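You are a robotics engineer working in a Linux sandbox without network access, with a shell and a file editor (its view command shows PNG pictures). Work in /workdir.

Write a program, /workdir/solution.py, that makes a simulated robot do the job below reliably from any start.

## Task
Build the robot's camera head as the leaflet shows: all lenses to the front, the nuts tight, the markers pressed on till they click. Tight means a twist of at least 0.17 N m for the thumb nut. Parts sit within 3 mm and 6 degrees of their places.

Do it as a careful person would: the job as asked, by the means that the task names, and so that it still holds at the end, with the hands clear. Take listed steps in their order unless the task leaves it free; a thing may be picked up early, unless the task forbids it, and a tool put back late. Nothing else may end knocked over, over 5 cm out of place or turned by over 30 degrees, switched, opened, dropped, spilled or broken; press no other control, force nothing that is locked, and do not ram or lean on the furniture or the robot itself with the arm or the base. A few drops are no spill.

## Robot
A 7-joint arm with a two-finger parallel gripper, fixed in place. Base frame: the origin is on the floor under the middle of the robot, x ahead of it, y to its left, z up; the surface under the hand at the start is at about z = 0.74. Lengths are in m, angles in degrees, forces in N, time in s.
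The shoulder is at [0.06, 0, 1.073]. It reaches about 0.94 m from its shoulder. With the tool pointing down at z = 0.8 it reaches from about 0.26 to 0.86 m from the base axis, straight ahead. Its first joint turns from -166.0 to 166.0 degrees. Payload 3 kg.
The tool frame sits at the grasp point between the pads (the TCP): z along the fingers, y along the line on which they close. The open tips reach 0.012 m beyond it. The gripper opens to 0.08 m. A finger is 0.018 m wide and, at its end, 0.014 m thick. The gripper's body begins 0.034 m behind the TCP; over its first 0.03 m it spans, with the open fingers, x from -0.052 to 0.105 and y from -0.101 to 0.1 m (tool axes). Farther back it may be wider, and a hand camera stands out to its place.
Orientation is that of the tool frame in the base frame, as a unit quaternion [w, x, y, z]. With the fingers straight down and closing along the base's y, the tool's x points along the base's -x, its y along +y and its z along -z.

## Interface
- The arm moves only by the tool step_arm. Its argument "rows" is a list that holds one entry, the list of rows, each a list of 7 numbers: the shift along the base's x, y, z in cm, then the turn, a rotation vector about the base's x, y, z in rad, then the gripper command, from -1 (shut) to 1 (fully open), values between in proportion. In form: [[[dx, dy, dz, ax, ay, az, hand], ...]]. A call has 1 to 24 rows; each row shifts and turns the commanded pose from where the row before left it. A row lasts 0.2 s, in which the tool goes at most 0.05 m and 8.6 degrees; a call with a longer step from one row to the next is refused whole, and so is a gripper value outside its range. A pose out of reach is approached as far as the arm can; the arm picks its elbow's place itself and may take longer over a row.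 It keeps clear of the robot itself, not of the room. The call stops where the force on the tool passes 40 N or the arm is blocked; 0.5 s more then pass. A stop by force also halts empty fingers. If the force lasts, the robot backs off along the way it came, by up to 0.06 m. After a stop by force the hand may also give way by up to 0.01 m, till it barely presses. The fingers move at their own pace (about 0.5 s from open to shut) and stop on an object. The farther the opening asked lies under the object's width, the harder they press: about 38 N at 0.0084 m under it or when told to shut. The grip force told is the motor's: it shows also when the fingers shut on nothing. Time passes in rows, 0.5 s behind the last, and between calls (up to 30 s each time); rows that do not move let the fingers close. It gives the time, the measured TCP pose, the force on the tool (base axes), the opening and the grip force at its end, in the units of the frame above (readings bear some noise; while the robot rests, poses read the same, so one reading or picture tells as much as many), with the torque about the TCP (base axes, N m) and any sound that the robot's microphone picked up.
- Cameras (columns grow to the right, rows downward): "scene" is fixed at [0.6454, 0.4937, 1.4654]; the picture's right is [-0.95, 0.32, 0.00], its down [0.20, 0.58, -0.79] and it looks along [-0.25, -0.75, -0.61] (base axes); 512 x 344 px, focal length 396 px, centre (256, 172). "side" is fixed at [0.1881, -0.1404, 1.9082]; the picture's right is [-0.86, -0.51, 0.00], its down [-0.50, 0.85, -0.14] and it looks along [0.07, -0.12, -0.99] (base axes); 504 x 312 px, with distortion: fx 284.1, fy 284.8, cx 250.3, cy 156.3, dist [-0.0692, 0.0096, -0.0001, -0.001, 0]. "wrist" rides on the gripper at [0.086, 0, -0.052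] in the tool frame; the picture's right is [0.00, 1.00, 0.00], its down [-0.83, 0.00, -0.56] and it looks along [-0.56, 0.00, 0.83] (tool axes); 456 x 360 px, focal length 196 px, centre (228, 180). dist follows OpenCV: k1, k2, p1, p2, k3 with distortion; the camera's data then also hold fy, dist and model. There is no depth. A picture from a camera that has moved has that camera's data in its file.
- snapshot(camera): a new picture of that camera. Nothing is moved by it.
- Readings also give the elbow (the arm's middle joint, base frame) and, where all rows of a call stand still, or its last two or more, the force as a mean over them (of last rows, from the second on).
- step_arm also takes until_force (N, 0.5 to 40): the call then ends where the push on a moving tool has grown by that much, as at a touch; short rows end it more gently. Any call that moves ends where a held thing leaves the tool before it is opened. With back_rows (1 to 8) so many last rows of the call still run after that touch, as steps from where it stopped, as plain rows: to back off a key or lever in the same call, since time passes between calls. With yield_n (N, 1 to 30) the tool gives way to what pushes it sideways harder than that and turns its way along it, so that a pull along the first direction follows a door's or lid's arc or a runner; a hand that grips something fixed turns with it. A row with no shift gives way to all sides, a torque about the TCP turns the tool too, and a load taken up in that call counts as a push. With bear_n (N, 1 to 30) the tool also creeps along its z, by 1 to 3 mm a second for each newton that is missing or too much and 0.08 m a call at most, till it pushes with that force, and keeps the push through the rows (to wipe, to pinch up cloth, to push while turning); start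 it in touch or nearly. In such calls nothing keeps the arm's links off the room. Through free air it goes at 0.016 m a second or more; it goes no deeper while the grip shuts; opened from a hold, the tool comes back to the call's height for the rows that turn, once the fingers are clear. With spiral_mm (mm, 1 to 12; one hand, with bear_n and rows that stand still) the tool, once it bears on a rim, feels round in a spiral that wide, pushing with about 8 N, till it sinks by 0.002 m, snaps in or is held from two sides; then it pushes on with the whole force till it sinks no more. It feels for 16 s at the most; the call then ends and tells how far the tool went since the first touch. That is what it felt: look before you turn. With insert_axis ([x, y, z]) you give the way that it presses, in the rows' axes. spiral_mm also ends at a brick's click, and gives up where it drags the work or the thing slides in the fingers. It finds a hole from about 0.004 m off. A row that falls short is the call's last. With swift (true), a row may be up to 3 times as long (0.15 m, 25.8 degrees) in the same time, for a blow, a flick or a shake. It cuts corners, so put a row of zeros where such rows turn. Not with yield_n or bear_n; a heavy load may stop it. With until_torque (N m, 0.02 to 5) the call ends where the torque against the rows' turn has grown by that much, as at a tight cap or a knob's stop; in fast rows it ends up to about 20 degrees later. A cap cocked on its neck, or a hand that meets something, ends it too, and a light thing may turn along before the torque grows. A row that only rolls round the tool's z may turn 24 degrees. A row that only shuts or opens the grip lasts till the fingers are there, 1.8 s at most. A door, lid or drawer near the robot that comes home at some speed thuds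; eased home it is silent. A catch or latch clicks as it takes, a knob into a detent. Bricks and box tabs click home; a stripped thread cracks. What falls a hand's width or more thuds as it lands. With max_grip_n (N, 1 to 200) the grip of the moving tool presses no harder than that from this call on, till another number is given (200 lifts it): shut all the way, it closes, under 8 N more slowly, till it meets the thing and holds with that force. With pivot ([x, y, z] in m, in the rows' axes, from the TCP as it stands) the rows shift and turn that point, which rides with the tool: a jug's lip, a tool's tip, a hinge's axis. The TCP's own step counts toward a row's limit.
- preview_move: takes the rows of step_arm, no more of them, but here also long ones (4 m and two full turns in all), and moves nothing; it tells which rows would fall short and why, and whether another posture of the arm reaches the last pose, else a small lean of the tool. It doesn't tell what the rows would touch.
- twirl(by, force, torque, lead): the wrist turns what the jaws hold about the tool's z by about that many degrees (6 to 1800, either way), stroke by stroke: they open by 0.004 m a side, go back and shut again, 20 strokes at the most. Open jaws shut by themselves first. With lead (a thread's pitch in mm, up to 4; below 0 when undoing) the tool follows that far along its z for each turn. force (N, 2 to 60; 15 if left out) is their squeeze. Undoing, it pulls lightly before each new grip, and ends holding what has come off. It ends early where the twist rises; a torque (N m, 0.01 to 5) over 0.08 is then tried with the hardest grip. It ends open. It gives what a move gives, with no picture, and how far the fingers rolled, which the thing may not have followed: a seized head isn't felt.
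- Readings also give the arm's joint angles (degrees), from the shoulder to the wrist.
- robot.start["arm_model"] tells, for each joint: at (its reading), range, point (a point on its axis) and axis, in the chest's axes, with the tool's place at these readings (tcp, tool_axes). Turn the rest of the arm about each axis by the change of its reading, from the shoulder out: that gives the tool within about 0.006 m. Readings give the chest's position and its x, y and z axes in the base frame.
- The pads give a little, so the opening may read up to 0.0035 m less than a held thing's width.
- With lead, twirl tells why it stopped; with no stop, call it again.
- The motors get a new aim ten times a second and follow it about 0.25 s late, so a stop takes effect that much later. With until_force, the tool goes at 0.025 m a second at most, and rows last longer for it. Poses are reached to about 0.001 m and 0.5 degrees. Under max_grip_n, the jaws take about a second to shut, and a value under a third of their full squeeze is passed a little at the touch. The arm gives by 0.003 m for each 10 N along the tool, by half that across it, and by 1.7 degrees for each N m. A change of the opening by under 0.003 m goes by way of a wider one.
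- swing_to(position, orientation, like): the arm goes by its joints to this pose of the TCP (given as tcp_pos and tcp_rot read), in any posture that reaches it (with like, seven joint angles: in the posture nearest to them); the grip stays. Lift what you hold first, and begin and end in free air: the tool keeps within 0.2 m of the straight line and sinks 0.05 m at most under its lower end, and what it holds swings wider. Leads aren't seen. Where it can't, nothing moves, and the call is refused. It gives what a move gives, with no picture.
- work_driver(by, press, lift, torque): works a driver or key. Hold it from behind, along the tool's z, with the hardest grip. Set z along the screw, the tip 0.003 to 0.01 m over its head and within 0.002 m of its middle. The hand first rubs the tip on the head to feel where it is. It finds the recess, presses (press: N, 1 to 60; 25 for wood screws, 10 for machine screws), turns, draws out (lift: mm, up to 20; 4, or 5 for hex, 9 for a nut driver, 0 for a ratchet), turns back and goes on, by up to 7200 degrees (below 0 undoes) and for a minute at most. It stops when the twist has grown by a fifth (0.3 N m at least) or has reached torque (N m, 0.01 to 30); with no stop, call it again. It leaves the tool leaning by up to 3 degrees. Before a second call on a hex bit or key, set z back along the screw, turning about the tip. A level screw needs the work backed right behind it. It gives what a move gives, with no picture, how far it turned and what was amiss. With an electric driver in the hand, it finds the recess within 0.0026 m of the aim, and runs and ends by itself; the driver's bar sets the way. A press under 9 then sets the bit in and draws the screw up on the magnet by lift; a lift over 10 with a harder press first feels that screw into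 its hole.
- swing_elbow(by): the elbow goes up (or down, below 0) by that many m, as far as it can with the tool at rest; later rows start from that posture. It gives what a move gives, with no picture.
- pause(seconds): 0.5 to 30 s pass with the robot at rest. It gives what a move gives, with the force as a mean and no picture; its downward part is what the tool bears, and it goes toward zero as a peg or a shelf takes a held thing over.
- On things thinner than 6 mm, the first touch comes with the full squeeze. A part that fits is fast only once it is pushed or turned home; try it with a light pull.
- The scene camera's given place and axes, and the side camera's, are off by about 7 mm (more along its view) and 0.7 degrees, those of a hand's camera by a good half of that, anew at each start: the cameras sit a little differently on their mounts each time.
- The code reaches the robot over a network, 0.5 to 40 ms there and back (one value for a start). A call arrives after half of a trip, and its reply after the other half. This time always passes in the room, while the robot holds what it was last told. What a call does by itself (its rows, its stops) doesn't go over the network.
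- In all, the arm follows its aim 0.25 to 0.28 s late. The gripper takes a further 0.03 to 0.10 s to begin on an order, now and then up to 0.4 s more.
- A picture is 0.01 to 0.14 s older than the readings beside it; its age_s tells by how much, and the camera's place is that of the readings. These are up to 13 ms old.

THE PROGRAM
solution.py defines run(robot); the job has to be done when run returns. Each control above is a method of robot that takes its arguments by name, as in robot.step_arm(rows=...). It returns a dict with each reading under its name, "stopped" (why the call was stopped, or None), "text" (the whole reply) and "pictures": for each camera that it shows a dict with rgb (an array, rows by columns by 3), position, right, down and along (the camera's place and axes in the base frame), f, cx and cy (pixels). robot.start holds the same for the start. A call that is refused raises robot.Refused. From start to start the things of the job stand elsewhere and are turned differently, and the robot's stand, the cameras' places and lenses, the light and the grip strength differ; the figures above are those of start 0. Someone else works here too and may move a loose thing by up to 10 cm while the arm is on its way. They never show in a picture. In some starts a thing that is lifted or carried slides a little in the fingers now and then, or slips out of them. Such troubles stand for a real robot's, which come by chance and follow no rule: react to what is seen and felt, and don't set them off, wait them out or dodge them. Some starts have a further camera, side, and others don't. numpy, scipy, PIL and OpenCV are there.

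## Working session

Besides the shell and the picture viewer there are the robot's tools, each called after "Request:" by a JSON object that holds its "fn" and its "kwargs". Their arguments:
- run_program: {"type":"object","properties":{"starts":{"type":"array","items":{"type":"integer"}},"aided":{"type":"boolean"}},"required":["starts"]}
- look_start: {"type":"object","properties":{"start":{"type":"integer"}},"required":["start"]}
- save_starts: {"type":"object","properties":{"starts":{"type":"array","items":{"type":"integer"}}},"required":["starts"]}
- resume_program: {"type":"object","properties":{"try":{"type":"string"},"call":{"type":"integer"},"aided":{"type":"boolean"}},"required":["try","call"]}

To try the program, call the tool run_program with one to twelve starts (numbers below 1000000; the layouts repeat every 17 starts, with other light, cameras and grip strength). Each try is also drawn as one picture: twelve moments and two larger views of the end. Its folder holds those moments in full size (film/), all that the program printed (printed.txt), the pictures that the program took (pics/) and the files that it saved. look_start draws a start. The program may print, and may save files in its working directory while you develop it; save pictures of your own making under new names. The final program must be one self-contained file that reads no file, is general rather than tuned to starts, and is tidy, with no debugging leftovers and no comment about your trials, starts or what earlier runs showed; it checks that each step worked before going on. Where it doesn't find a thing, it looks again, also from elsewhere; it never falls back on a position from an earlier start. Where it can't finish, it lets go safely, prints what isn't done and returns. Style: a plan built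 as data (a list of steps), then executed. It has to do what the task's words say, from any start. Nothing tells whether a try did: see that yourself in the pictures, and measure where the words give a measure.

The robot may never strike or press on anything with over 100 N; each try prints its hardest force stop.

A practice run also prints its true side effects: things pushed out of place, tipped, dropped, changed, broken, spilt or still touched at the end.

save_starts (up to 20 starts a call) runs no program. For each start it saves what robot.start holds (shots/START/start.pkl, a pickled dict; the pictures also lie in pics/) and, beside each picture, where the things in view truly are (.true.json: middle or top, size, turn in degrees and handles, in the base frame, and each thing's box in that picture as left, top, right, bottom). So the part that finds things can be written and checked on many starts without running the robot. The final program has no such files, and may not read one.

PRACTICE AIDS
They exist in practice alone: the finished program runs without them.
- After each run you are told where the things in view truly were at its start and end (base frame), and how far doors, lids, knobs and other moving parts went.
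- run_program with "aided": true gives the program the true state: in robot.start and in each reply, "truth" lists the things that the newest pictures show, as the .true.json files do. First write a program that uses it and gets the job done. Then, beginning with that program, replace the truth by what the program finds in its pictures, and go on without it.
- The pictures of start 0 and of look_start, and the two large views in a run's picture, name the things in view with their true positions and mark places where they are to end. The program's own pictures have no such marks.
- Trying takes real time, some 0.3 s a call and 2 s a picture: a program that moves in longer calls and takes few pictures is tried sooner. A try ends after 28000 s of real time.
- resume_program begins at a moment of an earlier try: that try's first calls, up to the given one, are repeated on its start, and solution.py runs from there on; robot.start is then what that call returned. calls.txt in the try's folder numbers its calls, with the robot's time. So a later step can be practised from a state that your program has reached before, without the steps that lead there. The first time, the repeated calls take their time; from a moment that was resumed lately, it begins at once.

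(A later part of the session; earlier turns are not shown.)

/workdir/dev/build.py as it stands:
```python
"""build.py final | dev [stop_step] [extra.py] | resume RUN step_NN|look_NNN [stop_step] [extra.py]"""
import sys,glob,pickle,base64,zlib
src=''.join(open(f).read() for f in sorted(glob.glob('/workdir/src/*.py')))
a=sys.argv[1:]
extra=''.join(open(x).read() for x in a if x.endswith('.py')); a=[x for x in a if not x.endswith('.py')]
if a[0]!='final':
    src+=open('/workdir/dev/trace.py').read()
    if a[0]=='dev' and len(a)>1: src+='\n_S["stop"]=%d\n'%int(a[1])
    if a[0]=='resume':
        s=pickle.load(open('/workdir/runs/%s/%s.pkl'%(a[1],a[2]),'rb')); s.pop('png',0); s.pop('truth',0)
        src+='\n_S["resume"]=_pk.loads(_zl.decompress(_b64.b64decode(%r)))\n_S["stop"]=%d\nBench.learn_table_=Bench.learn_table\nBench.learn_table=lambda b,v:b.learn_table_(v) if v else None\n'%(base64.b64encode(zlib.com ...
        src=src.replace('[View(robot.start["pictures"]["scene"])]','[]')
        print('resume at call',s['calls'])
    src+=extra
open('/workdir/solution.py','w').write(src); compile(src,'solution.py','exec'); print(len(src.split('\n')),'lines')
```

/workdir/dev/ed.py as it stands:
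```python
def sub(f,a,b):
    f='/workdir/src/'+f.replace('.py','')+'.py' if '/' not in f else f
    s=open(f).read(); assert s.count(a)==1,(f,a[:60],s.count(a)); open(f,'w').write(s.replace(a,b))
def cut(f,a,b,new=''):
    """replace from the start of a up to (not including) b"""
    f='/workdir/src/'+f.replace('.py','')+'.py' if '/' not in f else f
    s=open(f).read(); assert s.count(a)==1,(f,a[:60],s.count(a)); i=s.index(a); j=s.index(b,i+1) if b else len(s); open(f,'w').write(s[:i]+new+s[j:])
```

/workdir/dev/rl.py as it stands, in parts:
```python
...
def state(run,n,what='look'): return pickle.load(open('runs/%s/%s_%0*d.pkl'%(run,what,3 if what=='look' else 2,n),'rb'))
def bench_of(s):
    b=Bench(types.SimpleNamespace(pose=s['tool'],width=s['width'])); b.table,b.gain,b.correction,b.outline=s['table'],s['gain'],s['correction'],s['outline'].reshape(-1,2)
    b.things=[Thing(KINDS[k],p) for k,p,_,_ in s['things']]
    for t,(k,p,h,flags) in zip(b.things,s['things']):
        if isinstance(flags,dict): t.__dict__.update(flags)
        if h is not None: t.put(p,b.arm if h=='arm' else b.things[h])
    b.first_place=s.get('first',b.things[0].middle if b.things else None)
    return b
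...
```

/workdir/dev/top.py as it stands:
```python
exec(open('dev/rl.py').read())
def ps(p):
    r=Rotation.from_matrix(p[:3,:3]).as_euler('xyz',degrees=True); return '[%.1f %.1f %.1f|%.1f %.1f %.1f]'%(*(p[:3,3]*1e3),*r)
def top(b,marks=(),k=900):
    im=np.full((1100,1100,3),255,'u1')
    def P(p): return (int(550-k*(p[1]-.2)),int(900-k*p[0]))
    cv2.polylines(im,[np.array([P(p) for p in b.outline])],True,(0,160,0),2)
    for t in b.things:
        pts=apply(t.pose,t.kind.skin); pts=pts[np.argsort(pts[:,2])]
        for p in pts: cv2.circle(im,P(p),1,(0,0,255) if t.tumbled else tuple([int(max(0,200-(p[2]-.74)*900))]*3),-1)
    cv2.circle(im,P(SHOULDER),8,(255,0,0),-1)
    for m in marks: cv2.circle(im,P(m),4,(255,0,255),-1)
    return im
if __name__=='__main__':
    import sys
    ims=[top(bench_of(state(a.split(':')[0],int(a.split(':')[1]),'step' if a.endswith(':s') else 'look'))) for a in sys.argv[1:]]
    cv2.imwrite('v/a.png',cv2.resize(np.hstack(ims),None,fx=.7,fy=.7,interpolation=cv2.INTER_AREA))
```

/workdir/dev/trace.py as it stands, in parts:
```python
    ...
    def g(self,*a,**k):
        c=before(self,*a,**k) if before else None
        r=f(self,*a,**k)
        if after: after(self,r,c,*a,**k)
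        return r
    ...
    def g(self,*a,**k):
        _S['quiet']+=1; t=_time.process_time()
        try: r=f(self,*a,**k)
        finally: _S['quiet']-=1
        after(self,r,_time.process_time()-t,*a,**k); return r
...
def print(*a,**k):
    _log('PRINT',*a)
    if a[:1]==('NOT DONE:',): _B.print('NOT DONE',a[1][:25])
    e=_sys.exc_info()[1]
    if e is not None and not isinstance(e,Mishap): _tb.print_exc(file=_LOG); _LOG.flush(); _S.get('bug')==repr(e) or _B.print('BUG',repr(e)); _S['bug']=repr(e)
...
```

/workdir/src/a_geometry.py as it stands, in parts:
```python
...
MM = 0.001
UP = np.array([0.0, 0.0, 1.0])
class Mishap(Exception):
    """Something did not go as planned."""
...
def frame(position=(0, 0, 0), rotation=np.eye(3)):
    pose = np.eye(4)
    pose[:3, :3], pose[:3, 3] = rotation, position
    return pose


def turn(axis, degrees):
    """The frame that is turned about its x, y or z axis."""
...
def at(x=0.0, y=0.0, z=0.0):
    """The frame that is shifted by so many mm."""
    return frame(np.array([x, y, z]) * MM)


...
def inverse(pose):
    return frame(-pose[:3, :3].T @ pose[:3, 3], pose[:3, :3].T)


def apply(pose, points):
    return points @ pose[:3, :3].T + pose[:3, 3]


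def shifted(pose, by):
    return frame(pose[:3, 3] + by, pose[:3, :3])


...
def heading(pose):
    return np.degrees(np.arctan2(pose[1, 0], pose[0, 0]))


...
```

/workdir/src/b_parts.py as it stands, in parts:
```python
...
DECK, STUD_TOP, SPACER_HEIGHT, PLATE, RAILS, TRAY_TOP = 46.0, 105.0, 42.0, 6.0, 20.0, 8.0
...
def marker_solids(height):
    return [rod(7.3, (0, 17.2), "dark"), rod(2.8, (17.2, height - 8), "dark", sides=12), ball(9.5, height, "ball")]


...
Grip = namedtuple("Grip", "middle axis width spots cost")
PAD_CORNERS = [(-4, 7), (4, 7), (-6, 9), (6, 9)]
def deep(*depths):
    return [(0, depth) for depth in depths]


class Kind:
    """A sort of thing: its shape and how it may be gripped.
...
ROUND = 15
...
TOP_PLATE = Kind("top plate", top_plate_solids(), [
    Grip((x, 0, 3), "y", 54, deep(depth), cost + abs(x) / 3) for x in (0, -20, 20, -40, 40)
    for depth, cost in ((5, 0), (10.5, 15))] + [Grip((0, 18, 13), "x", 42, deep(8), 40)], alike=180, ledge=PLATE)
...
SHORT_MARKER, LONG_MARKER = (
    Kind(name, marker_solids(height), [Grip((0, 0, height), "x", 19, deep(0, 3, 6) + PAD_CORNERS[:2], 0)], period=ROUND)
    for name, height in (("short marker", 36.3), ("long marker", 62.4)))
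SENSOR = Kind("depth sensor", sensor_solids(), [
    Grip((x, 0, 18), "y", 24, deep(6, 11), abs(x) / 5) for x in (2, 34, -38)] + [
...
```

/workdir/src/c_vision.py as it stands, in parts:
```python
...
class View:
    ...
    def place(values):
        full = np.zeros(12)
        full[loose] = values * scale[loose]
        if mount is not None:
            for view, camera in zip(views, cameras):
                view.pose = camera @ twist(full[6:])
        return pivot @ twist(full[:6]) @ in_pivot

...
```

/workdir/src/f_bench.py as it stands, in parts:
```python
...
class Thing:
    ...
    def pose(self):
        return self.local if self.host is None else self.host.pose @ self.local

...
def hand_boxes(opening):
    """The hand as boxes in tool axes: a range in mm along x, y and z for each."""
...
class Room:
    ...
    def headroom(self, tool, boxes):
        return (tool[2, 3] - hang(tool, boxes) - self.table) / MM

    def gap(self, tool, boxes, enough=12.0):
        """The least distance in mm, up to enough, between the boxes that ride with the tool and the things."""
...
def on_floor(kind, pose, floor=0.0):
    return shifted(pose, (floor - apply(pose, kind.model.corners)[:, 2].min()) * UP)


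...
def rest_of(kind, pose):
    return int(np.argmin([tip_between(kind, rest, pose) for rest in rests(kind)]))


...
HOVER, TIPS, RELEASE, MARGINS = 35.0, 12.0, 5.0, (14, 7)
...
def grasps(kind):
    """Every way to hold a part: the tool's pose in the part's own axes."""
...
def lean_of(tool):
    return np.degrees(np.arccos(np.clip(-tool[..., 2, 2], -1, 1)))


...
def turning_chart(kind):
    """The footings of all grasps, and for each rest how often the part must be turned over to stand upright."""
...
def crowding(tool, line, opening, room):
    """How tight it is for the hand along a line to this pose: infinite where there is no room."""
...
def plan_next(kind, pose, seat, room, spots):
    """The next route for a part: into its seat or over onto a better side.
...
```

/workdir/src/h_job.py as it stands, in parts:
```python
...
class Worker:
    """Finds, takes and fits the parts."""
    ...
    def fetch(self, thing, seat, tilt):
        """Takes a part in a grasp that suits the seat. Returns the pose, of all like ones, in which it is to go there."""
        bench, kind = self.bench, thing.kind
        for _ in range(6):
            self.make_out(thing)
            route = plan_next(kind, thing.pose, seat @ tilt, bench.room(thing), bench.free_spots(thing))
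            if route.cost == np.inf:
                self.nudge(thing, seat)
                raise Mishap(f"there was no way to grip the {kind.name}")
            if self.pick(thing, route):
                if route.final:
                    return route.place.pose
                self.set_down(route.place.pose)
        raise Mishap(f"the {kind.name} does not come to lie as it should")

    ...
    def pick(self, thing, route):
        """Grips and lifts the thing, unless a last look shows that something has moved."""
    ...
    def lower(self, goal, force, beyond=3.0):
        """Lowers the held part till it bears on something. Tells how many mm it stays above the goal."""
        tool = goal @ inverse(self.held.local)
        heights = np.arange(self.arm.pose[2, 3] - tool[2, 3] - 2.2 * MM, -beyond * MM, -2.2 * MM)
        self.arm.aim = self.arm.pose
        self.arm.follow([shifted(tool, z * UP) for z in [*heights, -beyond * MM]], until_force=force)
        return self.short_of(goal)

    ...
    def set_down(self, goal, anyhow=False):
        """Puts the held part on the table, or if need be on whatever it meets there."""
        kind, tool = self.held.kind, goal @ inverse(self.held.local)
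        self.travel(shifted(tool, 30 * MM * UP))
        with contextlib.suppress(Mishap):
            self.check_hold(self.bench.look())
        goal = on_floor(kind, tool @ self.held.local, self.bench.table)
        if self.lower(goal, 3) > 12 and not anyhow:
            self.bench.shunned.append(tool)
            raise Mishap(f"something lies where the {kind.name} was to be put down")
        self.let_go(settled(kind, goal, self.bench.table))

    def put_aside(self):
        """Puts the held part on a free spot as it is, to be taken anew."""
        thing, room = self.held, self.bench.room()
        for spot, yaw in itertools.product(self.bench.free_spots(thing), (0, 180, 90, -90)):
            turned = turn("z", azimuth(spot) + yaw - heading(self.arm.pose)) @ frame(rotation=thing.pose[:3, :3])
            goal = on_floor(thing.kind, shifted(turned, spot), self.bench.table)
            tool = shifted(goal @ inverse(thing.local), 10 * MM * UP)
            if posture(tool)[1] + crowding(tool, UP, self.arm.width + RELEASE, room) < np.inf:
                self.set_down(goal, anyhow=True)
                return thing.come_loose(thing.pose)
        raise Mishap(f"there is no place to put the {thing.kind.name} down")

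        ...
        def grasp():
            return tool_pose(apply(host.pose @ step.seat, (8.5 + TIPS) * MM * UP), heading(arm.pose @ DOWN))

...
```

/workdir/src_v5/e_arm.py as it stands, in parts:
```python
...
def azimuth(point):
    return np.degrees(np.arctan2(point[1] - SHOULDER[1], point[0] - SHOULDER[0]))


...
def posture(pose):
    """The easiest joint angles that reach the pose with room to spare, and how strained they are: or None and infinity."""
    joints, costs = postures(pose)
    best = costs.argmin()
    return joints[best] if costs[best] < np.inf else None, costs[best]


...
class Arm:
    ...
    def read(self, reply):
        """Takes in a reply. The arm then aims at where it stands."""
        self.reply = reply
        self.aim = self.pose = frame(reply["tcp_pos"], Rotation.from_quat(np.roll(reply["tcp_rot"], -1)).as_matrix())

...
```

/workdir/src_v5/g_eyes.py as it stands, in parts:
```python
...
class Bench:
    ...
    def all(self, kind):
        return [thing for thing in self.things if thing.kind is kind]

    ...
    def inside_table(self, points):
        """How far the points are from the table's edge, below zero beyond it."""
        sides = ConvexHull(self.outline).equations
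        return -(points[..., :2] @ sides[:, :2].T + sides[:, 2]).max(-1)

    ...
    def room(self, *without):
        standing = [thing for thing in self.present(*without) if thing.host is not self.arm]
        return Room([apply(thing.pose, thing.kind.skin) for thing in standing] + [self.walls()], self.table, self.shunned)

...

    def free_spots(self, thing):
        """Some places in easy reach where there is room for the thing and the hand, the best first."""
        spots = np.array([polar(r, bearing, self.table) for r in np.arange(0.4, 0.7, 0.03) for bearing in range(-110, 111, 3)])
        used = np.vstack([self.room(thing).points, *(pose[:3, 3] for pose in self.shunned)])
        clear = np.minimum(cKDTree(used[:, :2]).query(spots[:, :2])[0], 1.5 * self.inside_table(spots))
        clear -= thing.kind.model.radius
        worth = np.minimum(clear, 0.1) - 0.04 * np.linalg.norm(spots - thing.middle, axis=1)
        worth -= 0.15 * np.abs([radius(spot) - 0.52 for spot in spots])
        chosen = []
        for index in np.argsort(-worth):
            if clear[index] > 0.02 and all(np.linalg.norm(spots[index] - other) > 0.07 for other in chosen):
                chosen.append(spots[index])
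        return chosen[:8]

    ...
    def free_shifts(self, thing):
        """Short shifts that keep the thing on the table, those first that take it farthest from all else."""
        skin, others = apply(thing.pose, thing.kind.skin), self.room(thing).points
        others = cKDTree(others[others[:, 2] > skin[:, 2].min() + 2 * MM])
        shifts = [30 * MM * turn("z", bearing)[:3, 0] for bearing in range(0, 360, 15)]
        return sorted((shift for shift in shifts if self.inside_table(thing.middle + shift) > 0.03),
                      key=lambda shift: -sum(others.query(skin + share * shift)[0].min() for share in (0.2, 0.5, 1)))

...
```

View /workdir/v/a.png

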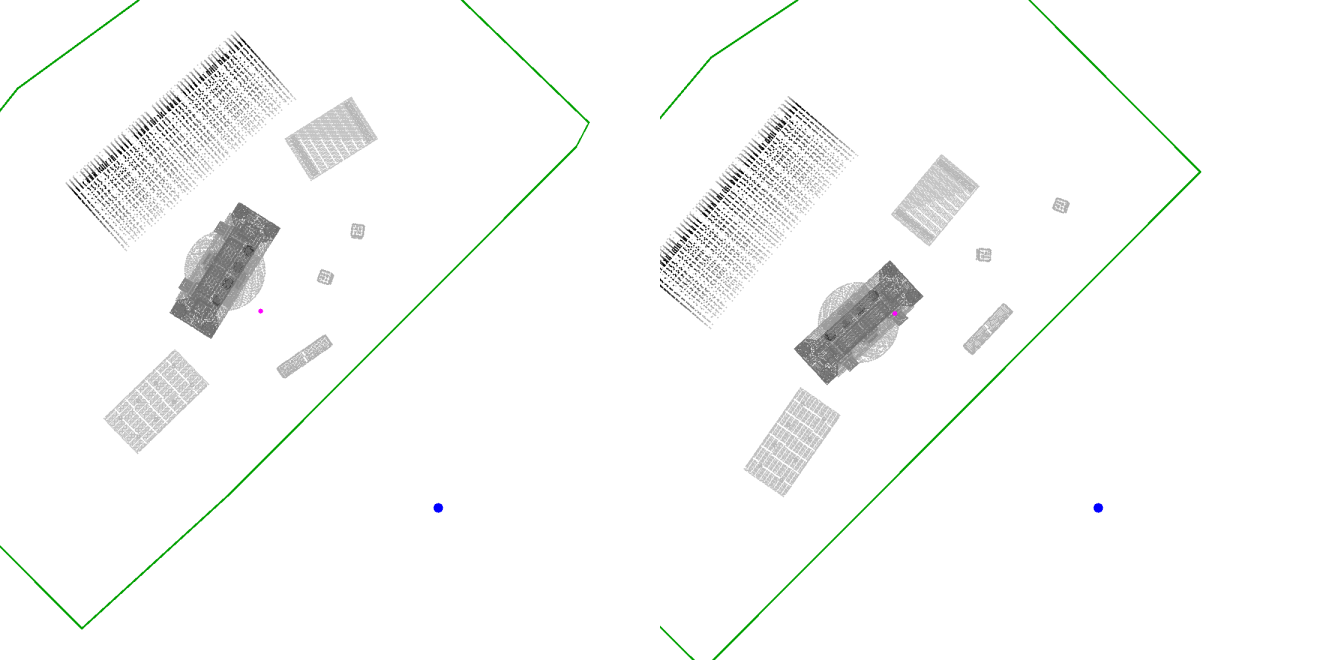

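```bash
cd /workdir && cp -r src src_v6 && cat > /tmp/e.py <<'E'
exec(open('dev/ed.py').read())
sub('b_parts','''    Kind(name, marker_solids(height), [Grip((0, 0, height), "x", 19, deep(0, 3, 6) + PAD_CORNERS[:2], 0)], period=ROUND)
    for name, height in (("short marker", 36.3), ("long marker", 62.4)))''','''    Kind(name, marker_solids(height), [
        Grip((0, 0, height), "x", 19, deep(0, 3, 6) + PAD_CORNERS[:2], 0), Grip((0, 0, 10), "x", 15, deep(7), 15)], period=ROUND)
    for name, height in (("short marker", 36.3), ("long marker", 62.4)))''')
sub('g_eyes','''    def free_spots(self, thing):
        """Some places in easy reach where there is room for the thing and the hand, the best first."""''','''    def free_spots(self, thing, size):
        """Some places in easy reach where there is room for so large a thing and the hand, the best first."""''')
sub('g_eyes','''1.5 * self.inside_table(spots))
        clear -= thing.kind.model.radius
''','''1.5 * self.inside_table(spots)) - size
''')
sub('g_eyes','''shifts = [30 * MM * turn("z", bearing)[:3, 0] for bearing in range(0, 360, 15)]''','''shifts = [length * MM * turn("z", bearing)[:3, 0] for length in (50, 25) for bearing in range(0, 360, 20)]''')
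sub('h_job','bench.free_spots(thing))','bench.free_spots(thing, kind.model.radius))')
cut('h_job','''        goal = on_floor(kind, tool @ self.held.local, self.bench.table)''','''            self.bench.shunned.append(tool)''','''        goal = on_floor(kind, tool @ self.held.local, self.bench.table)
        spare = self.bench.room().headroom(goal @ inverse(self.held.local), hand_boxes(self.arm.width))
        if self.lower(goal, 3, min(3.0, spare - 1)) > 12 and not anyhow:
''')
cut('h_job','''        thing, room = self.held, self.bench.room()
        for spot, yaw''','''                self.set_down(goal, anyhow=True)''','''        thing, room, boxes = self.held, self.bench.room(), self.boxes()
        spots = self.bench.free_spots(thing, min(thing.kind.model.radius, 0.04))
        for spot, yaw in itertools.product(spots, (0, 180, 90, -90, 45, -45, 135, -135)):
            turned = turn("z", azimuth(spot) + yaw - heading(self.arm.pose)) @ frame(rotation=thing.pose[:3, :3])
            goal = on_floor(thing.kind, shifted(turned, spot), self.bench.table)
            tool = shifted(goal @ inverse(thing.local), 10 * MM * UP)
            if room.gap(tool, boxes) > 8 and posture(tool)[1] + crowding(tool, UP, self.arm.width + RELEASE, room) < np.inf:
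''')
E
python /tmp/e.py && cat dev/lib.py | head -20 && cat > dev/t59.py <<'E'
exec(open('dev/top.py').read().split("if __name__")[0])
import time
s=state('033_start129',70); b=bench_of(s)
t=b.all(TOP_PLATE)[0]; room=b.room()
corners = apply(t.local, t.kind.model.corners) / MM
boxes = np.vstack([hand_boxes(41), [np.c_[corners.min(0), corners.max(0)]]])
sp=b.free_spots(t,.04); print(np.round(sp,3))
for spot in sp:
  o=[]
  for yaw in (0,180,90,-90,45,-45):
    turned = turn("z", azimuth(spot) + yaw - heading(s['tool'])) @ frame(rotation=t.pose[:3, :3])
    goal = on_floor(t.kind, shifted(turned, spot), b.table)
    tool = shifted(goal @ inverse(t.local), 10 * MM * UP)
    o.append((round(room.gap(tool,boxes)),round(min(99,posture(tool)[1]+ crowding(tool, UP, s['width'] + RELEASE, room))),round(b.inside_table(apply(goal,t.kind.model.corners)).min()*1e3)))
  print(o)
for k in (SHORT_MARKER,LONG_MARKER):
    print(k.name,len(grasps(k)),[(round(lean_of(g.tool)),sorted(f)) for g,f in zip(grasps(k),turning_chart(k)[0]) if g.width==15])
for n in (110,113,116,118):
    s=state('033_start124',n); b=bench_of(s); t=[x for x in b.all(LONG_MARKER) if x.tumbled][0]; host=b.all(TOP_PLATE)[0]
    if n in(113,118): pass
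    t0=time.time(); r=plan_next(t.kind,t.pose,host.pose@at(-54,18,PLATE),b.room(t),b.free_spots(t,.04))
    print(n,ps(t.pose),r.cost,r.grasp and (r.grasp.width,lean_of(r.pick.tool),lean_of(r.place.tool),rest_of(t.kind,r.place.pose)),round(time.time()-t0,1))
E
python dev/t59.py
```

```text
import glob,pickle,sys,time,json
for _f in sorted(glob.glob('/workdir/src/*.py')): exec(compile(open(_f).read(),_f,'exec'))
def load(f,corr=np.eye(4)):
    d=pickle.load(open(f,'rb')); v=View(d['pic']); v.pose=v.told@corr; v.name=f
    v.tool=frame(d['last']['tcp_pos'],Rotation.from_quat(np.roll(d['last']['tcp_rot'],-1)).as_matrix()); v.blockers=[(hand_in_view(round(d['last'].get('gripper_width',.08)*1000)),v.tool)]; return v
def rectify(v,pose,z,xr,yr,s=4,grid=10):
    X,Y=np.meshgrid(np.arange(xr[0],xr[1],1/s),np.arange(yr[1],yr[0],-1/s))
    im=cv2.remap(v.rgb,v.project(apply(pose,np.stack([X,Y,X*0+z],-1)*MM)).astype('f4'),None,cv2.INTER_CUBIC).clip(0,255).astype('u1')[...,::-1].copy()
    if grid:
      for a in range(int(np.ceil(xr[0]/grid))*grid,xr[1],grid):
        for b in range(int(np.ceil(yr[0]/grid))*grid,yr[1],grid): cv2.circle(im,(int((a-xr[0])*s),int((yr[1]-b)*s)),1+(a==0 or b==0),(0,0,255),-1)
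    return im
def draw(v,items,s=3,pad=15,others=(),size=None):
    im=cv2.resize(v.rgb.clip(0,255).astype('u1')[...,::-1],None,fx=s,fy=s,interpolation=cv2.INTER_CUBIC); allp=[]
    for m,p in items:
        o=visible_outline(v,m,p,others,most=2000); px=v.project(apply(p,o.points)); allp.append(px)
        for q in px: cv2.circle(im,tuple(np.round((q+.5)*s*8-4).astype(int)),6,(0,255,255),-1,shift=3)
    P=np.vstack(allp)
    if size:
        c=(P.min(0)+P.max(0))/2 if len(P) else v.size/2
[[ 0.72   0.116  0.74 ]
 [-0.091  0.653  0.74 ]
 [ 0.247  0.612  0.74 ]
 [ 0.634 -0.081  0.74 ]
 [ 0.728  0.047  0.74 ]
 [ 0.188  0.658  0.74 ]
 [ 0.537  0.11   0.74 ]
 [ 0.7   -0.022  0.74 ]]
[(12, 0, 60), (12, 0, 60), (1, 0, 79), (1, 0, 79), (12, 99, 58), (1, 0, 119)]
[(12, 0, -21), (12, 0, -21), (12, 0, 2), (12, 0, 2), (12, 99, -23), (2, 0, 35)]
[(12, 0, 219), (12, 0, 219), (0, 0, 187), (0, 0, 187), (0, 10, 186), (8, 0, 236)]
[(0, 99, -25), (0, 99, -25), (0, 99, -20), (0, 99, -20), (0, 26, -24), (0, 99, -26)]
[(3, 99, 8), (2, 12, 8), (0, 99, 16), (0, 99, 16), (12, 99, 5), (12, 0, 75)]
[(3, 0, 201), (0, 0, 201), (0, 0, 180), (0, 0, 180), (0, 99, 178), (12, 0, 238)]
[(0, 0, 64), (0, 0, 64), (0, 0, 40), (0, 0, 40), (0, 5, 96), (0, 0, 38)]
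[(0, 99, -16), (0, 99, -16), (0, 99, -19), (0, 99, -19), (0, 33, -23), (1, 99, 47)]
short marker 222 [(18, [0, 1]), (12, [0]), (6, [0]), (0, [0]), (6, [0]), (12, [0]), (18, [0]), (30, [0]), (40, [0, 1]), (50, [1]), (60, [1]), (70, [1]), (80, [1]), (90, [1]), (100, [1]), (110, [1]), (120, [1]), (130, [1]), (140, [1]), (150, [1]), (160, [1]), (170, []), (180, []), (170, []), (160, []), (150, []), (140, [1]), (130, [1]), (120, [1]), (110, [1]), (100, [1]), (90, [1]), (80, [1]), (70, [1]), (60, [1]), (50, [1]), (40, [1]), (30, [0, 1])]
long marker 182 [(40, [0, 1]), (50, [1]), (60, [1]), (70, [1]), (80, [1]), (90, [1]), (100, [1]), (110, [1]), (120, [1]), (130, [1]), (140, [1]), (150, [1]), (160, [1]), (170, [1]), (180, []), (170, []), (160, []), (150, [1]), (140, [1]), (130, [1]), (120, [1]), (110, [1]), (100, [1]), (90, [1]), (80, [1]), (70, [1]), (60, [1]), (50, [1]), (40, [1])]
110 [355.0 439.7 747.0|-56.9 -85.5 -77.2] 88.45824545815076 (15, np.float64(2.5416999139828182), np.float64(1.9999999999999472), 1) 7.4
113 [352.8 437.3 747.4|-87.0 43.0 -69.2] 82.43754159869806 (15, np.float64(2.8869465554833944), np.float64(1.9999999999999472), 1) 8.3
116 [345.0 468.2 747.6|87.9 0.0 109.0] 67.3476107444731 (15, np.float64(2.0913519860960275), np.float64(1.9999999999999472), 1) 8.0
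118 [352.2 473.5 747.5|-83.5 71.5 -95.4] 82.03781544739257 (15, np.float64(2.0861284369435924), np.float64(1.9999999999999472), 1) 8.9
```

```bash
cd /workdir && python dev/build.py resume 033_start124 look_109 26 && sed -n 420,426p runs/033_start124/calls.txt
```

```text
resume at call 424
2435 lines
420 775.4 s snapshot
421 780.9 s step_arm
422 784.2 s swing_to
423 786.4 s step_arm
424 786.4 s snapshot
425 800.2 s step_arm
426 801.4 s step_arm
```

Request:
{"fn": "resume_program", "kwargs": {"try": "033_start124", "call": 424, "aided": true}}

```text
start 124: the program ran to its end; ended at 975 s after 86 calls; force stops 0; side effects: none; picture: runs/034_start124/film.png
truly, at the start (base frame, m): head base middle [0.541, 0.379, 0.793], turned -46.0 degrees; blue camera middle [0.375, 0.506, 0.756], turned -58.0 degrees; blue camera middle [0.482, 0.577, 0.756], turned -94.0 degrees; orange camera middle [0.281, 0.545, 0.757], turned -10.0 degrees; circuit board middle [0.275, 0.713, 0.751], turned 49.0 degrees; spacer middle [0.176, 0.426, 0.761], turned 74.0 degrees; spacer middle [0.318, 0.588, 0.761], turned 44.0 degrees; spacer middle [0.568, 0.509, 0.761], turned -85.0 degrees; spacer middle [0.476, 0.24, 0.761], turned -140.0 degrees; top plate middle [0.818, 0.179, 0.768], turned -39.0 degrees; depth sensor middle [0.803, -0.023, 0.753], turned 141.0 degrees; yellow lamp middle [0.497, 0.153, 0.755], turned -64.0 degrees; yellow lamp middle [0.557, 0.185, 0.755], turned -12.0 degrees; thumb nut middle [0.527, 0.221, 0.747], turned -22.0 degrees; thumb nut middle [0.654, 0.174, 0.747], turned -12.0 degrees; thumb nut middle [0.642, 0.066, 0.747], turned -10.0 degrees
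truly, at the end (base frame, m): head base middle [0.541, 0.378, 0.793], turned -45.0 degrees; blue camera middle [0.478, 0.403, 0.802], turned -45.0 degrees; blue camera middle [0.565, 0.316, 0.802], turned -45.0 degrees; orange camera middle [0.526, 0.364, 0.803], turned -46.0 degrees; circuit board middle [0.561, 0.397, 0.797], turned -46.0 degrees; spacer middle [0.487, 0.477, 0.807], turned 44.0 degrees; spacer middle [0.594, 0.278, 0.807], turned 18.0 degrees; spacer middle [0.64, 0.325, 0.807], turned -78.0 degrees; spacer middle [0.443, 0.432, 0.807], turned -113.0 degrees; top plate middle [0.54, 0.379, 0.836], turned -45.0 degrees; depth sensor middle [0.803, -0.023, 0.753], turned 141.0 degrees; yellow lamp middle [0.497, 0.153, 0.755], turned -64.0 degrees; yellow lamp middle [0.557, 0.185, 0.755], turned -12.0 degrees; thumb nut middle [0.639, 0.324, 0.847], turned -67.0 degrees; thumb nut middle [0.442, 0.432, 0.847], turned -100.0 degrees; thumb nut middle [0.594, 0.279, 0.847], turned 17.0 degrees
stopped as asked
```

```bash
cd /workdir && ls runs | tail -3 && cut -c1-230 runs/034_start124/log.txt
```

```text
033_start130
033_start131
034_start124
 424  786.4 STEP 24 left long marker
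 428  795.6   ways long marker [110] 0.4s q 0.83 e 97 r1 [365.5 410.3 746.7|88.3 -0.0 135.6] d [-0.0 -0.3 0.1|0.6 -0.2 -0.0] | next [(-24, 1), (-51, 1)]
 432  803.0   ways long marker [110, 111] 2.8s q 0.80 e 184 r1 [365.2 410.2 747.1|88.0 0.0 135.8] d [0.2 0.4 -0.2|-0.3 0.2 -0.0] | next [(22, 1), (-35, 1)]
 436  812.7   ways long marker [110, 111, 112] 2.5s q 0.75 e 255 r1 [365.1 410.1 747.1|87.9 -0.0 135.8] d [-0.0 -0.0 -0.1|-0.1 -0.0 0.0] | next [(37, 1), (-51, 1)]
 436  812.7   review lost: []
 436  812.7   DETOUR long marker cost 71 6.0s lean 2/2 w 15 to r1
 440  829.6   match long marker [113] q 0.63 e 84 d [0.1 -0.0 -0.1|-0.0 -0.0 0.0]
 444  833.3   match long marker [114] q 0.37 e -10 d [0.2 -0.0 -0.2|0.0 -0.1 -0.0]
 444  833.3   match long marker [114] q 0.38 e -3 d [-0.1 -0.0 -0.6|-0.0 0.2 -0.0]
 445  834.7   picked long marker w 13.9 local [-10.6 -0.1 7.0|90.0 0.0 90.2]
 449  847.5   hold [115] 0.0s [-10.6 -0.1 7.0|90.0 0.0 90.2]
 450  851.0   lower short -0.29 F [0.0, 0.7, 0.3] off [-0.2 0.3 -0.1|-0.1 -0.1 0.0]
 456  862.3   ways long marker [116] 0.2s q 0.73 e 104 r1 [241.6 591.5 746.9|87.8 0.0 -16.3] d [0.7 -0.5 -0.2|-0.2 0.7 -0.0] | next [(-15, 1), (-74, 1)]
 460  871.8   ways long marker [116, 117] 1.6s q 0.65 e 201 r1 [241.5 591.4 747.0|87.7 0.0 -16.2] d [-0.1 0.0 0.2|-0.0 0.0 0.0] | next [(-14, 1), (-23, 1)]
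 464  882.1   ways long marker [116, 117, 118] 2.7s q 0.67 e 321 r1 [241.4 591.1 747.0|87.7 0.0 -16.2] d [0.0 0.0 0.2|-0.1 0.0 0.0] | next [(-14, 0), (-28, 1)]
 464  882.1   review lost: []
 464  882.1   DETOUR long marker cost 35 0.1s lean 18/64 w 19 to r0
 468  896.2   match long marker [119] q 0.58 e 82 d [-0.1 -0.0 -0.6|-0.0 0.1 -0.0]
 472  899.7   match long marker [120] q 0.36 e 56 d [0.1 -0.0 -0.8|0.0 0.0 0.0]
 472  899.7   match long marker [120] q 0.30 e 34 d [0.0 -0.1 -2.0|0.0 0.2 0.0]
 473  901.1   picked long marker w 17.7 local [-55.4 0.1 28.0|110.1 0.1 90.1]
 477  913.2   hold [121] 0.0s [-55.4 0.1 28.0|110.1 0.1 90.1]
 478  913.2   CALL step_arm {'until_force': 3} | stopped in row 15: TOUCH F [-0.5, -0.7, 0.9] T [-0.02, 0.01, 0.01] z 801.6 w 17.7
 478  917.2   lower short -1.32 F [-0.5, -0.7, 0.9] off [-0.6 -0.6 -1.4|-0.2 -0.0 -0.3]
 484  928.9   ways long marker [122] 0.2s q 0.81 e 114 r0 [166.3 540.0 738.6|0.5 0.4 48.9] d [-1.1 -1.8 -1.5|0.5 0.4 -90.0] | next [(-67, 1), (-71, 1)]
 488  936.9   ways long marker [122, 123] 1.5s q 0.76 e 242 r0 [165.8 539.9 739.6|0.1 0.0 -41.1] d [-0.4 0.3 1.0|0.5 -0.5 -90.0] | next [(-142, 1), (-189, 1)]
 492  946.0   ways long marker [122, 123, 124] 1.9s q 0.70 e 342 r0 [165.7 539.8 739.7|0.0 0.0 -57.8] d [0.0 -0.1 0.1|-0.0 -0.1 -16.8] | next [(0, 1), (-37, 1)]
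 492  946.0   review lost: []
 492  946.0   route long marker cost 0 0.0s lean 0/0 w 19 to r0
 496  955.5   match long marker [125] q 0.63 e 103 d [0.1 0.1 0.0|0.0 0.0 0.0]
 500  959.0   match long marker [126] q 0.48 e 105 d [-0.0 -0.2 -0.0|0.0 0.0 0.0]
 501  960.4   picked long marker w 17.7 local [0.9 -0.3 63.2|179.9 -0.1 90.2]
 505  967.9   hold [127] 0.2s [0.9 -0.3 63.2|179.9 -0.1 90.2]
 505  967.9   match top plate [127] q 0.76 e 311 d [-0.0 0.0 0.0|0.0 0.0 -0.0]
 507  969.5   CALL step_arm {'until_force': 3} | heard: snap stopped in row 9: TOUCH F [0.1, -2.2, 0.1] T [-0.01, 0.07, 0.02] z 897.1 w 17.7
 507  971.8   lower short -0.18 F [0.1, -2.2, 0.1] off [0.0 -0.3 -0.2|0.0 -0.4 -0.0]
 510  974.5   match top plate [128] q 0.76 e 304 d [0.2 0.2 0.0|0.0 0.0 -0.0]
 510  974.5   match long marker [128] q 0.60 e 93 d [0.0 0.2 0.0|0.0 0.0 0.0]
 510  974.5 PRINT done: left long marker
 510  974.5 STEP 25 press the left long marker home
 510  974.5 PRINT done: press the left long marker home
 510  974.5 STEP 26 right long marker
```

```bash
cd /workdir && cat > dev/x5.py <<'E'

_fit0=Worker.fit; _once=[]
def _fit1(w,step):
    if not _once: _once.append(1); raise Mishap('dev: start troubled')
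    _fit0(w,step)
Worker.fit=_fit1
E
python dev/build.py resume 033_start129 look_070 12 dev/x5.py
```

```text
resume at call 266
2441 lines
```

Request:
{"fn": "resume_program", "kwargs": {"try": "033_start129", "call": 266, "aided": true}}

```text
start 129: the program ran to its end; ended at 573 s after 41 calls; force stops 0; side effects: none; picture: runs/035_start129/film.png
truly, at the start (base frame, m): head base middle [0.316, 0.42, 0.793], turned 29.0 degrees; blue camera middle [0.267, 0.647, 0.756], turned -25.0 degrees; blue camera middle [0.195, 0.691, 0.756], turned 18.0 degrees; orange camera middle [0.285, 0.77, 0.757], turned 46.0 degrees; circuit board middle [0.037, 0.729, 0.751], turned -55.0 degrees; spacer middle [0.169, 0.784, 0.761], turned -118.0 degrees; spacer middle [-0.015, 0.555, 0.761], turned -140.0 degrees; spacer middle [0.213, 0.267, 0.761], turned 171.0 degrees; spacer middle [0.223, 0.593, 0.761], turned 53.0 degrees; top plate middle [0.551, 0.251, 0.768], turned -22.0 degrees; depth sensor middle [0.35, 0.136, 0.753], turned -5.0 degrees; yellow lamp middle [0.601, 0.041, 0.755], turned -145.0 degrees; yellow lamp middle [0.519, 0.01, 0.755], turned -63.0 degrees; thumb nut middle [0.274, 0.206, 0.747], turned -66.0 degrees; thumb nut middle [0.359, 0.24, 0.747], turned -47.0 degrees; thumb nut middle [0.441, 0.166, 0.747], turned -51.0 degrees
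truly, at the end (base frame, m): head base middle [0.316, 0.42, 0.793], turned 29.0 degrees; blue camera middle [0.384, 0.426, 0.802], turned 29.0 degrees; blue camera middle [0.275, 0.366, 0.802], turned 29.0 degrees; orange camera middle [0.326, 0.402, 0.803], turned 29.0 degrees; circuit board middle [0.303, 0.444, 0.797], turned -151.0 degrees; spacer middle [0.206, 0.396, 0.807], turned -111.0 degrees; spacer middle [0.396, 0.5, 0.807], turned -174.0 degrees; spacer middle [0.427, 0.444, 0.807], turned 141.0 degrees; spacer middle [0.238, 0.34, 0.807], turned 21.0 degrees; top plate middle [0.317, 0.42, 0.836], turned 29.0 degrees; depth sensor middle [0.35, 0.136, 0.753], turned -5.0 degrees; yellow lamp middle [0.601, 0.041, 0.755], turned -145.0 degrees; yellow lamp middle [0.519, 0.01, 0.755], turned -63.0 degrees; thumb nut middle [0.274, 0.206, 0.747], turned -66.0 degrees; thumb nut middle [0.359, 0.24, 0.747], turned -47.0 degrees; thumb nut middle [0.441, 0.166, 0.747], turned -51.0 degrees
stopped as asked
```

```bash
cd /workdir && cut -c1-230 runs/035_start129/log.txt
```

```text
 266  497.3 MISHAP dev: start troubled
 266  497.3 PRINT setback at top plate: dev: start troubled
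 271  507.1   HOLD CHANGED [71] 0.9s [13.6 0.1 25.2|-163.9 -0.2 -89.7]
 272  509.6   lower short -1.90 F [0.5, -0.5, -0.7] off [-0.5 -0.1 -2.0|-0.4 0.2 0.1]
 274  512.3 STEP 11 top plate
 278  521.2   ways top plate [72] 0.1s q 0.84 e 239 r0 [714.6 115.9 740.4|-0.3 0.2 101.4] d [0.5 1.5 -0.0|-0.3 0.2 1.8] | next [(70, 0)]
 282  526.6   ways top plate [72, 73] 2.8s q 0.82 e 470 r0 [714.3 115.6 740.7|-0.2 -0.1 101.5] d [-0.3 0.4 0.3|0.1 -0.3 0.1] | next [(135, 0), (-34, 0)]
 286  534.6   ways top plate [72, 73, 74] 1.9s q 0.81 e 703 r0 [714.4 115.7 740.6|-0.2 -0.1 101.5] d [0.0 -0.1 -0.1|0.0 0.1 -0.1] | next [(199, 0), (-337, 0)]
 286  534.6   review lost: []
 286  534.6   route top plate cost 26 1.0s lean 0/0 w 54 to r0
 290  544.5   match top plate [75] q 0.76 e 265 d [-0.3 -0.3 -0.0|0.0 -0.0 0.0]
 294  550.1   match top plate [76] q 0.63 e 207 d [0.2 -0.4 -0.0|0.0 -0.0 0.0]
 295  551.5   picked top plate w 53.4 local [-0.5 0.0 14.5|179.8 -0.0 -180.0]
 299  558.6   hold [77] 0.1s [-0.5 0.0 14.5|179.8 -0.0 -180.0]
 299  558.6   match base [77] q 0.73 e 88 d [-0.1 0.0 0.0|0.0 0.0 -0.0]
 302  561.4   CALL step_arm {'until_force': 4} | stopped in row 9: TOUCH F [-0.1, -0.3, -2.7] T [0.01, -0.03, -0.01] z 849.4 w 53.4
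 302  563.7   lower short 6.50 F [-0.1, -0.3, -2.7] off [-0.7 0.1 6.5|-0.0 0.1 0.2]
 303  563.7   CALL step_arm {'bear_n': 8, 'spiral_mm': 4} | the tool went since the first touch: [0.0014, -0.0004, -0.0002] stopped in row 8: it sank and bears again, or is held from two sides F [-0.5, 0.4, -2.1] T [0.01, 0.02, -0
 304  569.3   CALL step_arm {'until_force': 4} | stopped in row 2: TOUCH F [0.3, 0.1, -2.1] T [-0.02, -0.02, 0.02] z 843.1 w 53.3
 304  570.3   lower short 0.20 F [0.3, 0.1, -2.1] off [1.3 -0.5 0.2|-0.1 -0.1 0.0]
 307  573.2   match base [78] q 0.66 e 67 d [-0.2 -0.1 0.0|0.0 0.0 0.1]
 307  573.2   match top plate [78] q 0.74 e 214 d [1.1 -0.2 0.0|0.0 0.0 -0.2]
 307  573.2 PRINT done: top plate
 307  573.2 STEP 12 front left thumb nut
```

```bash
cd /workdir && python dev/build.py dev
```

```text
2430 lines
```

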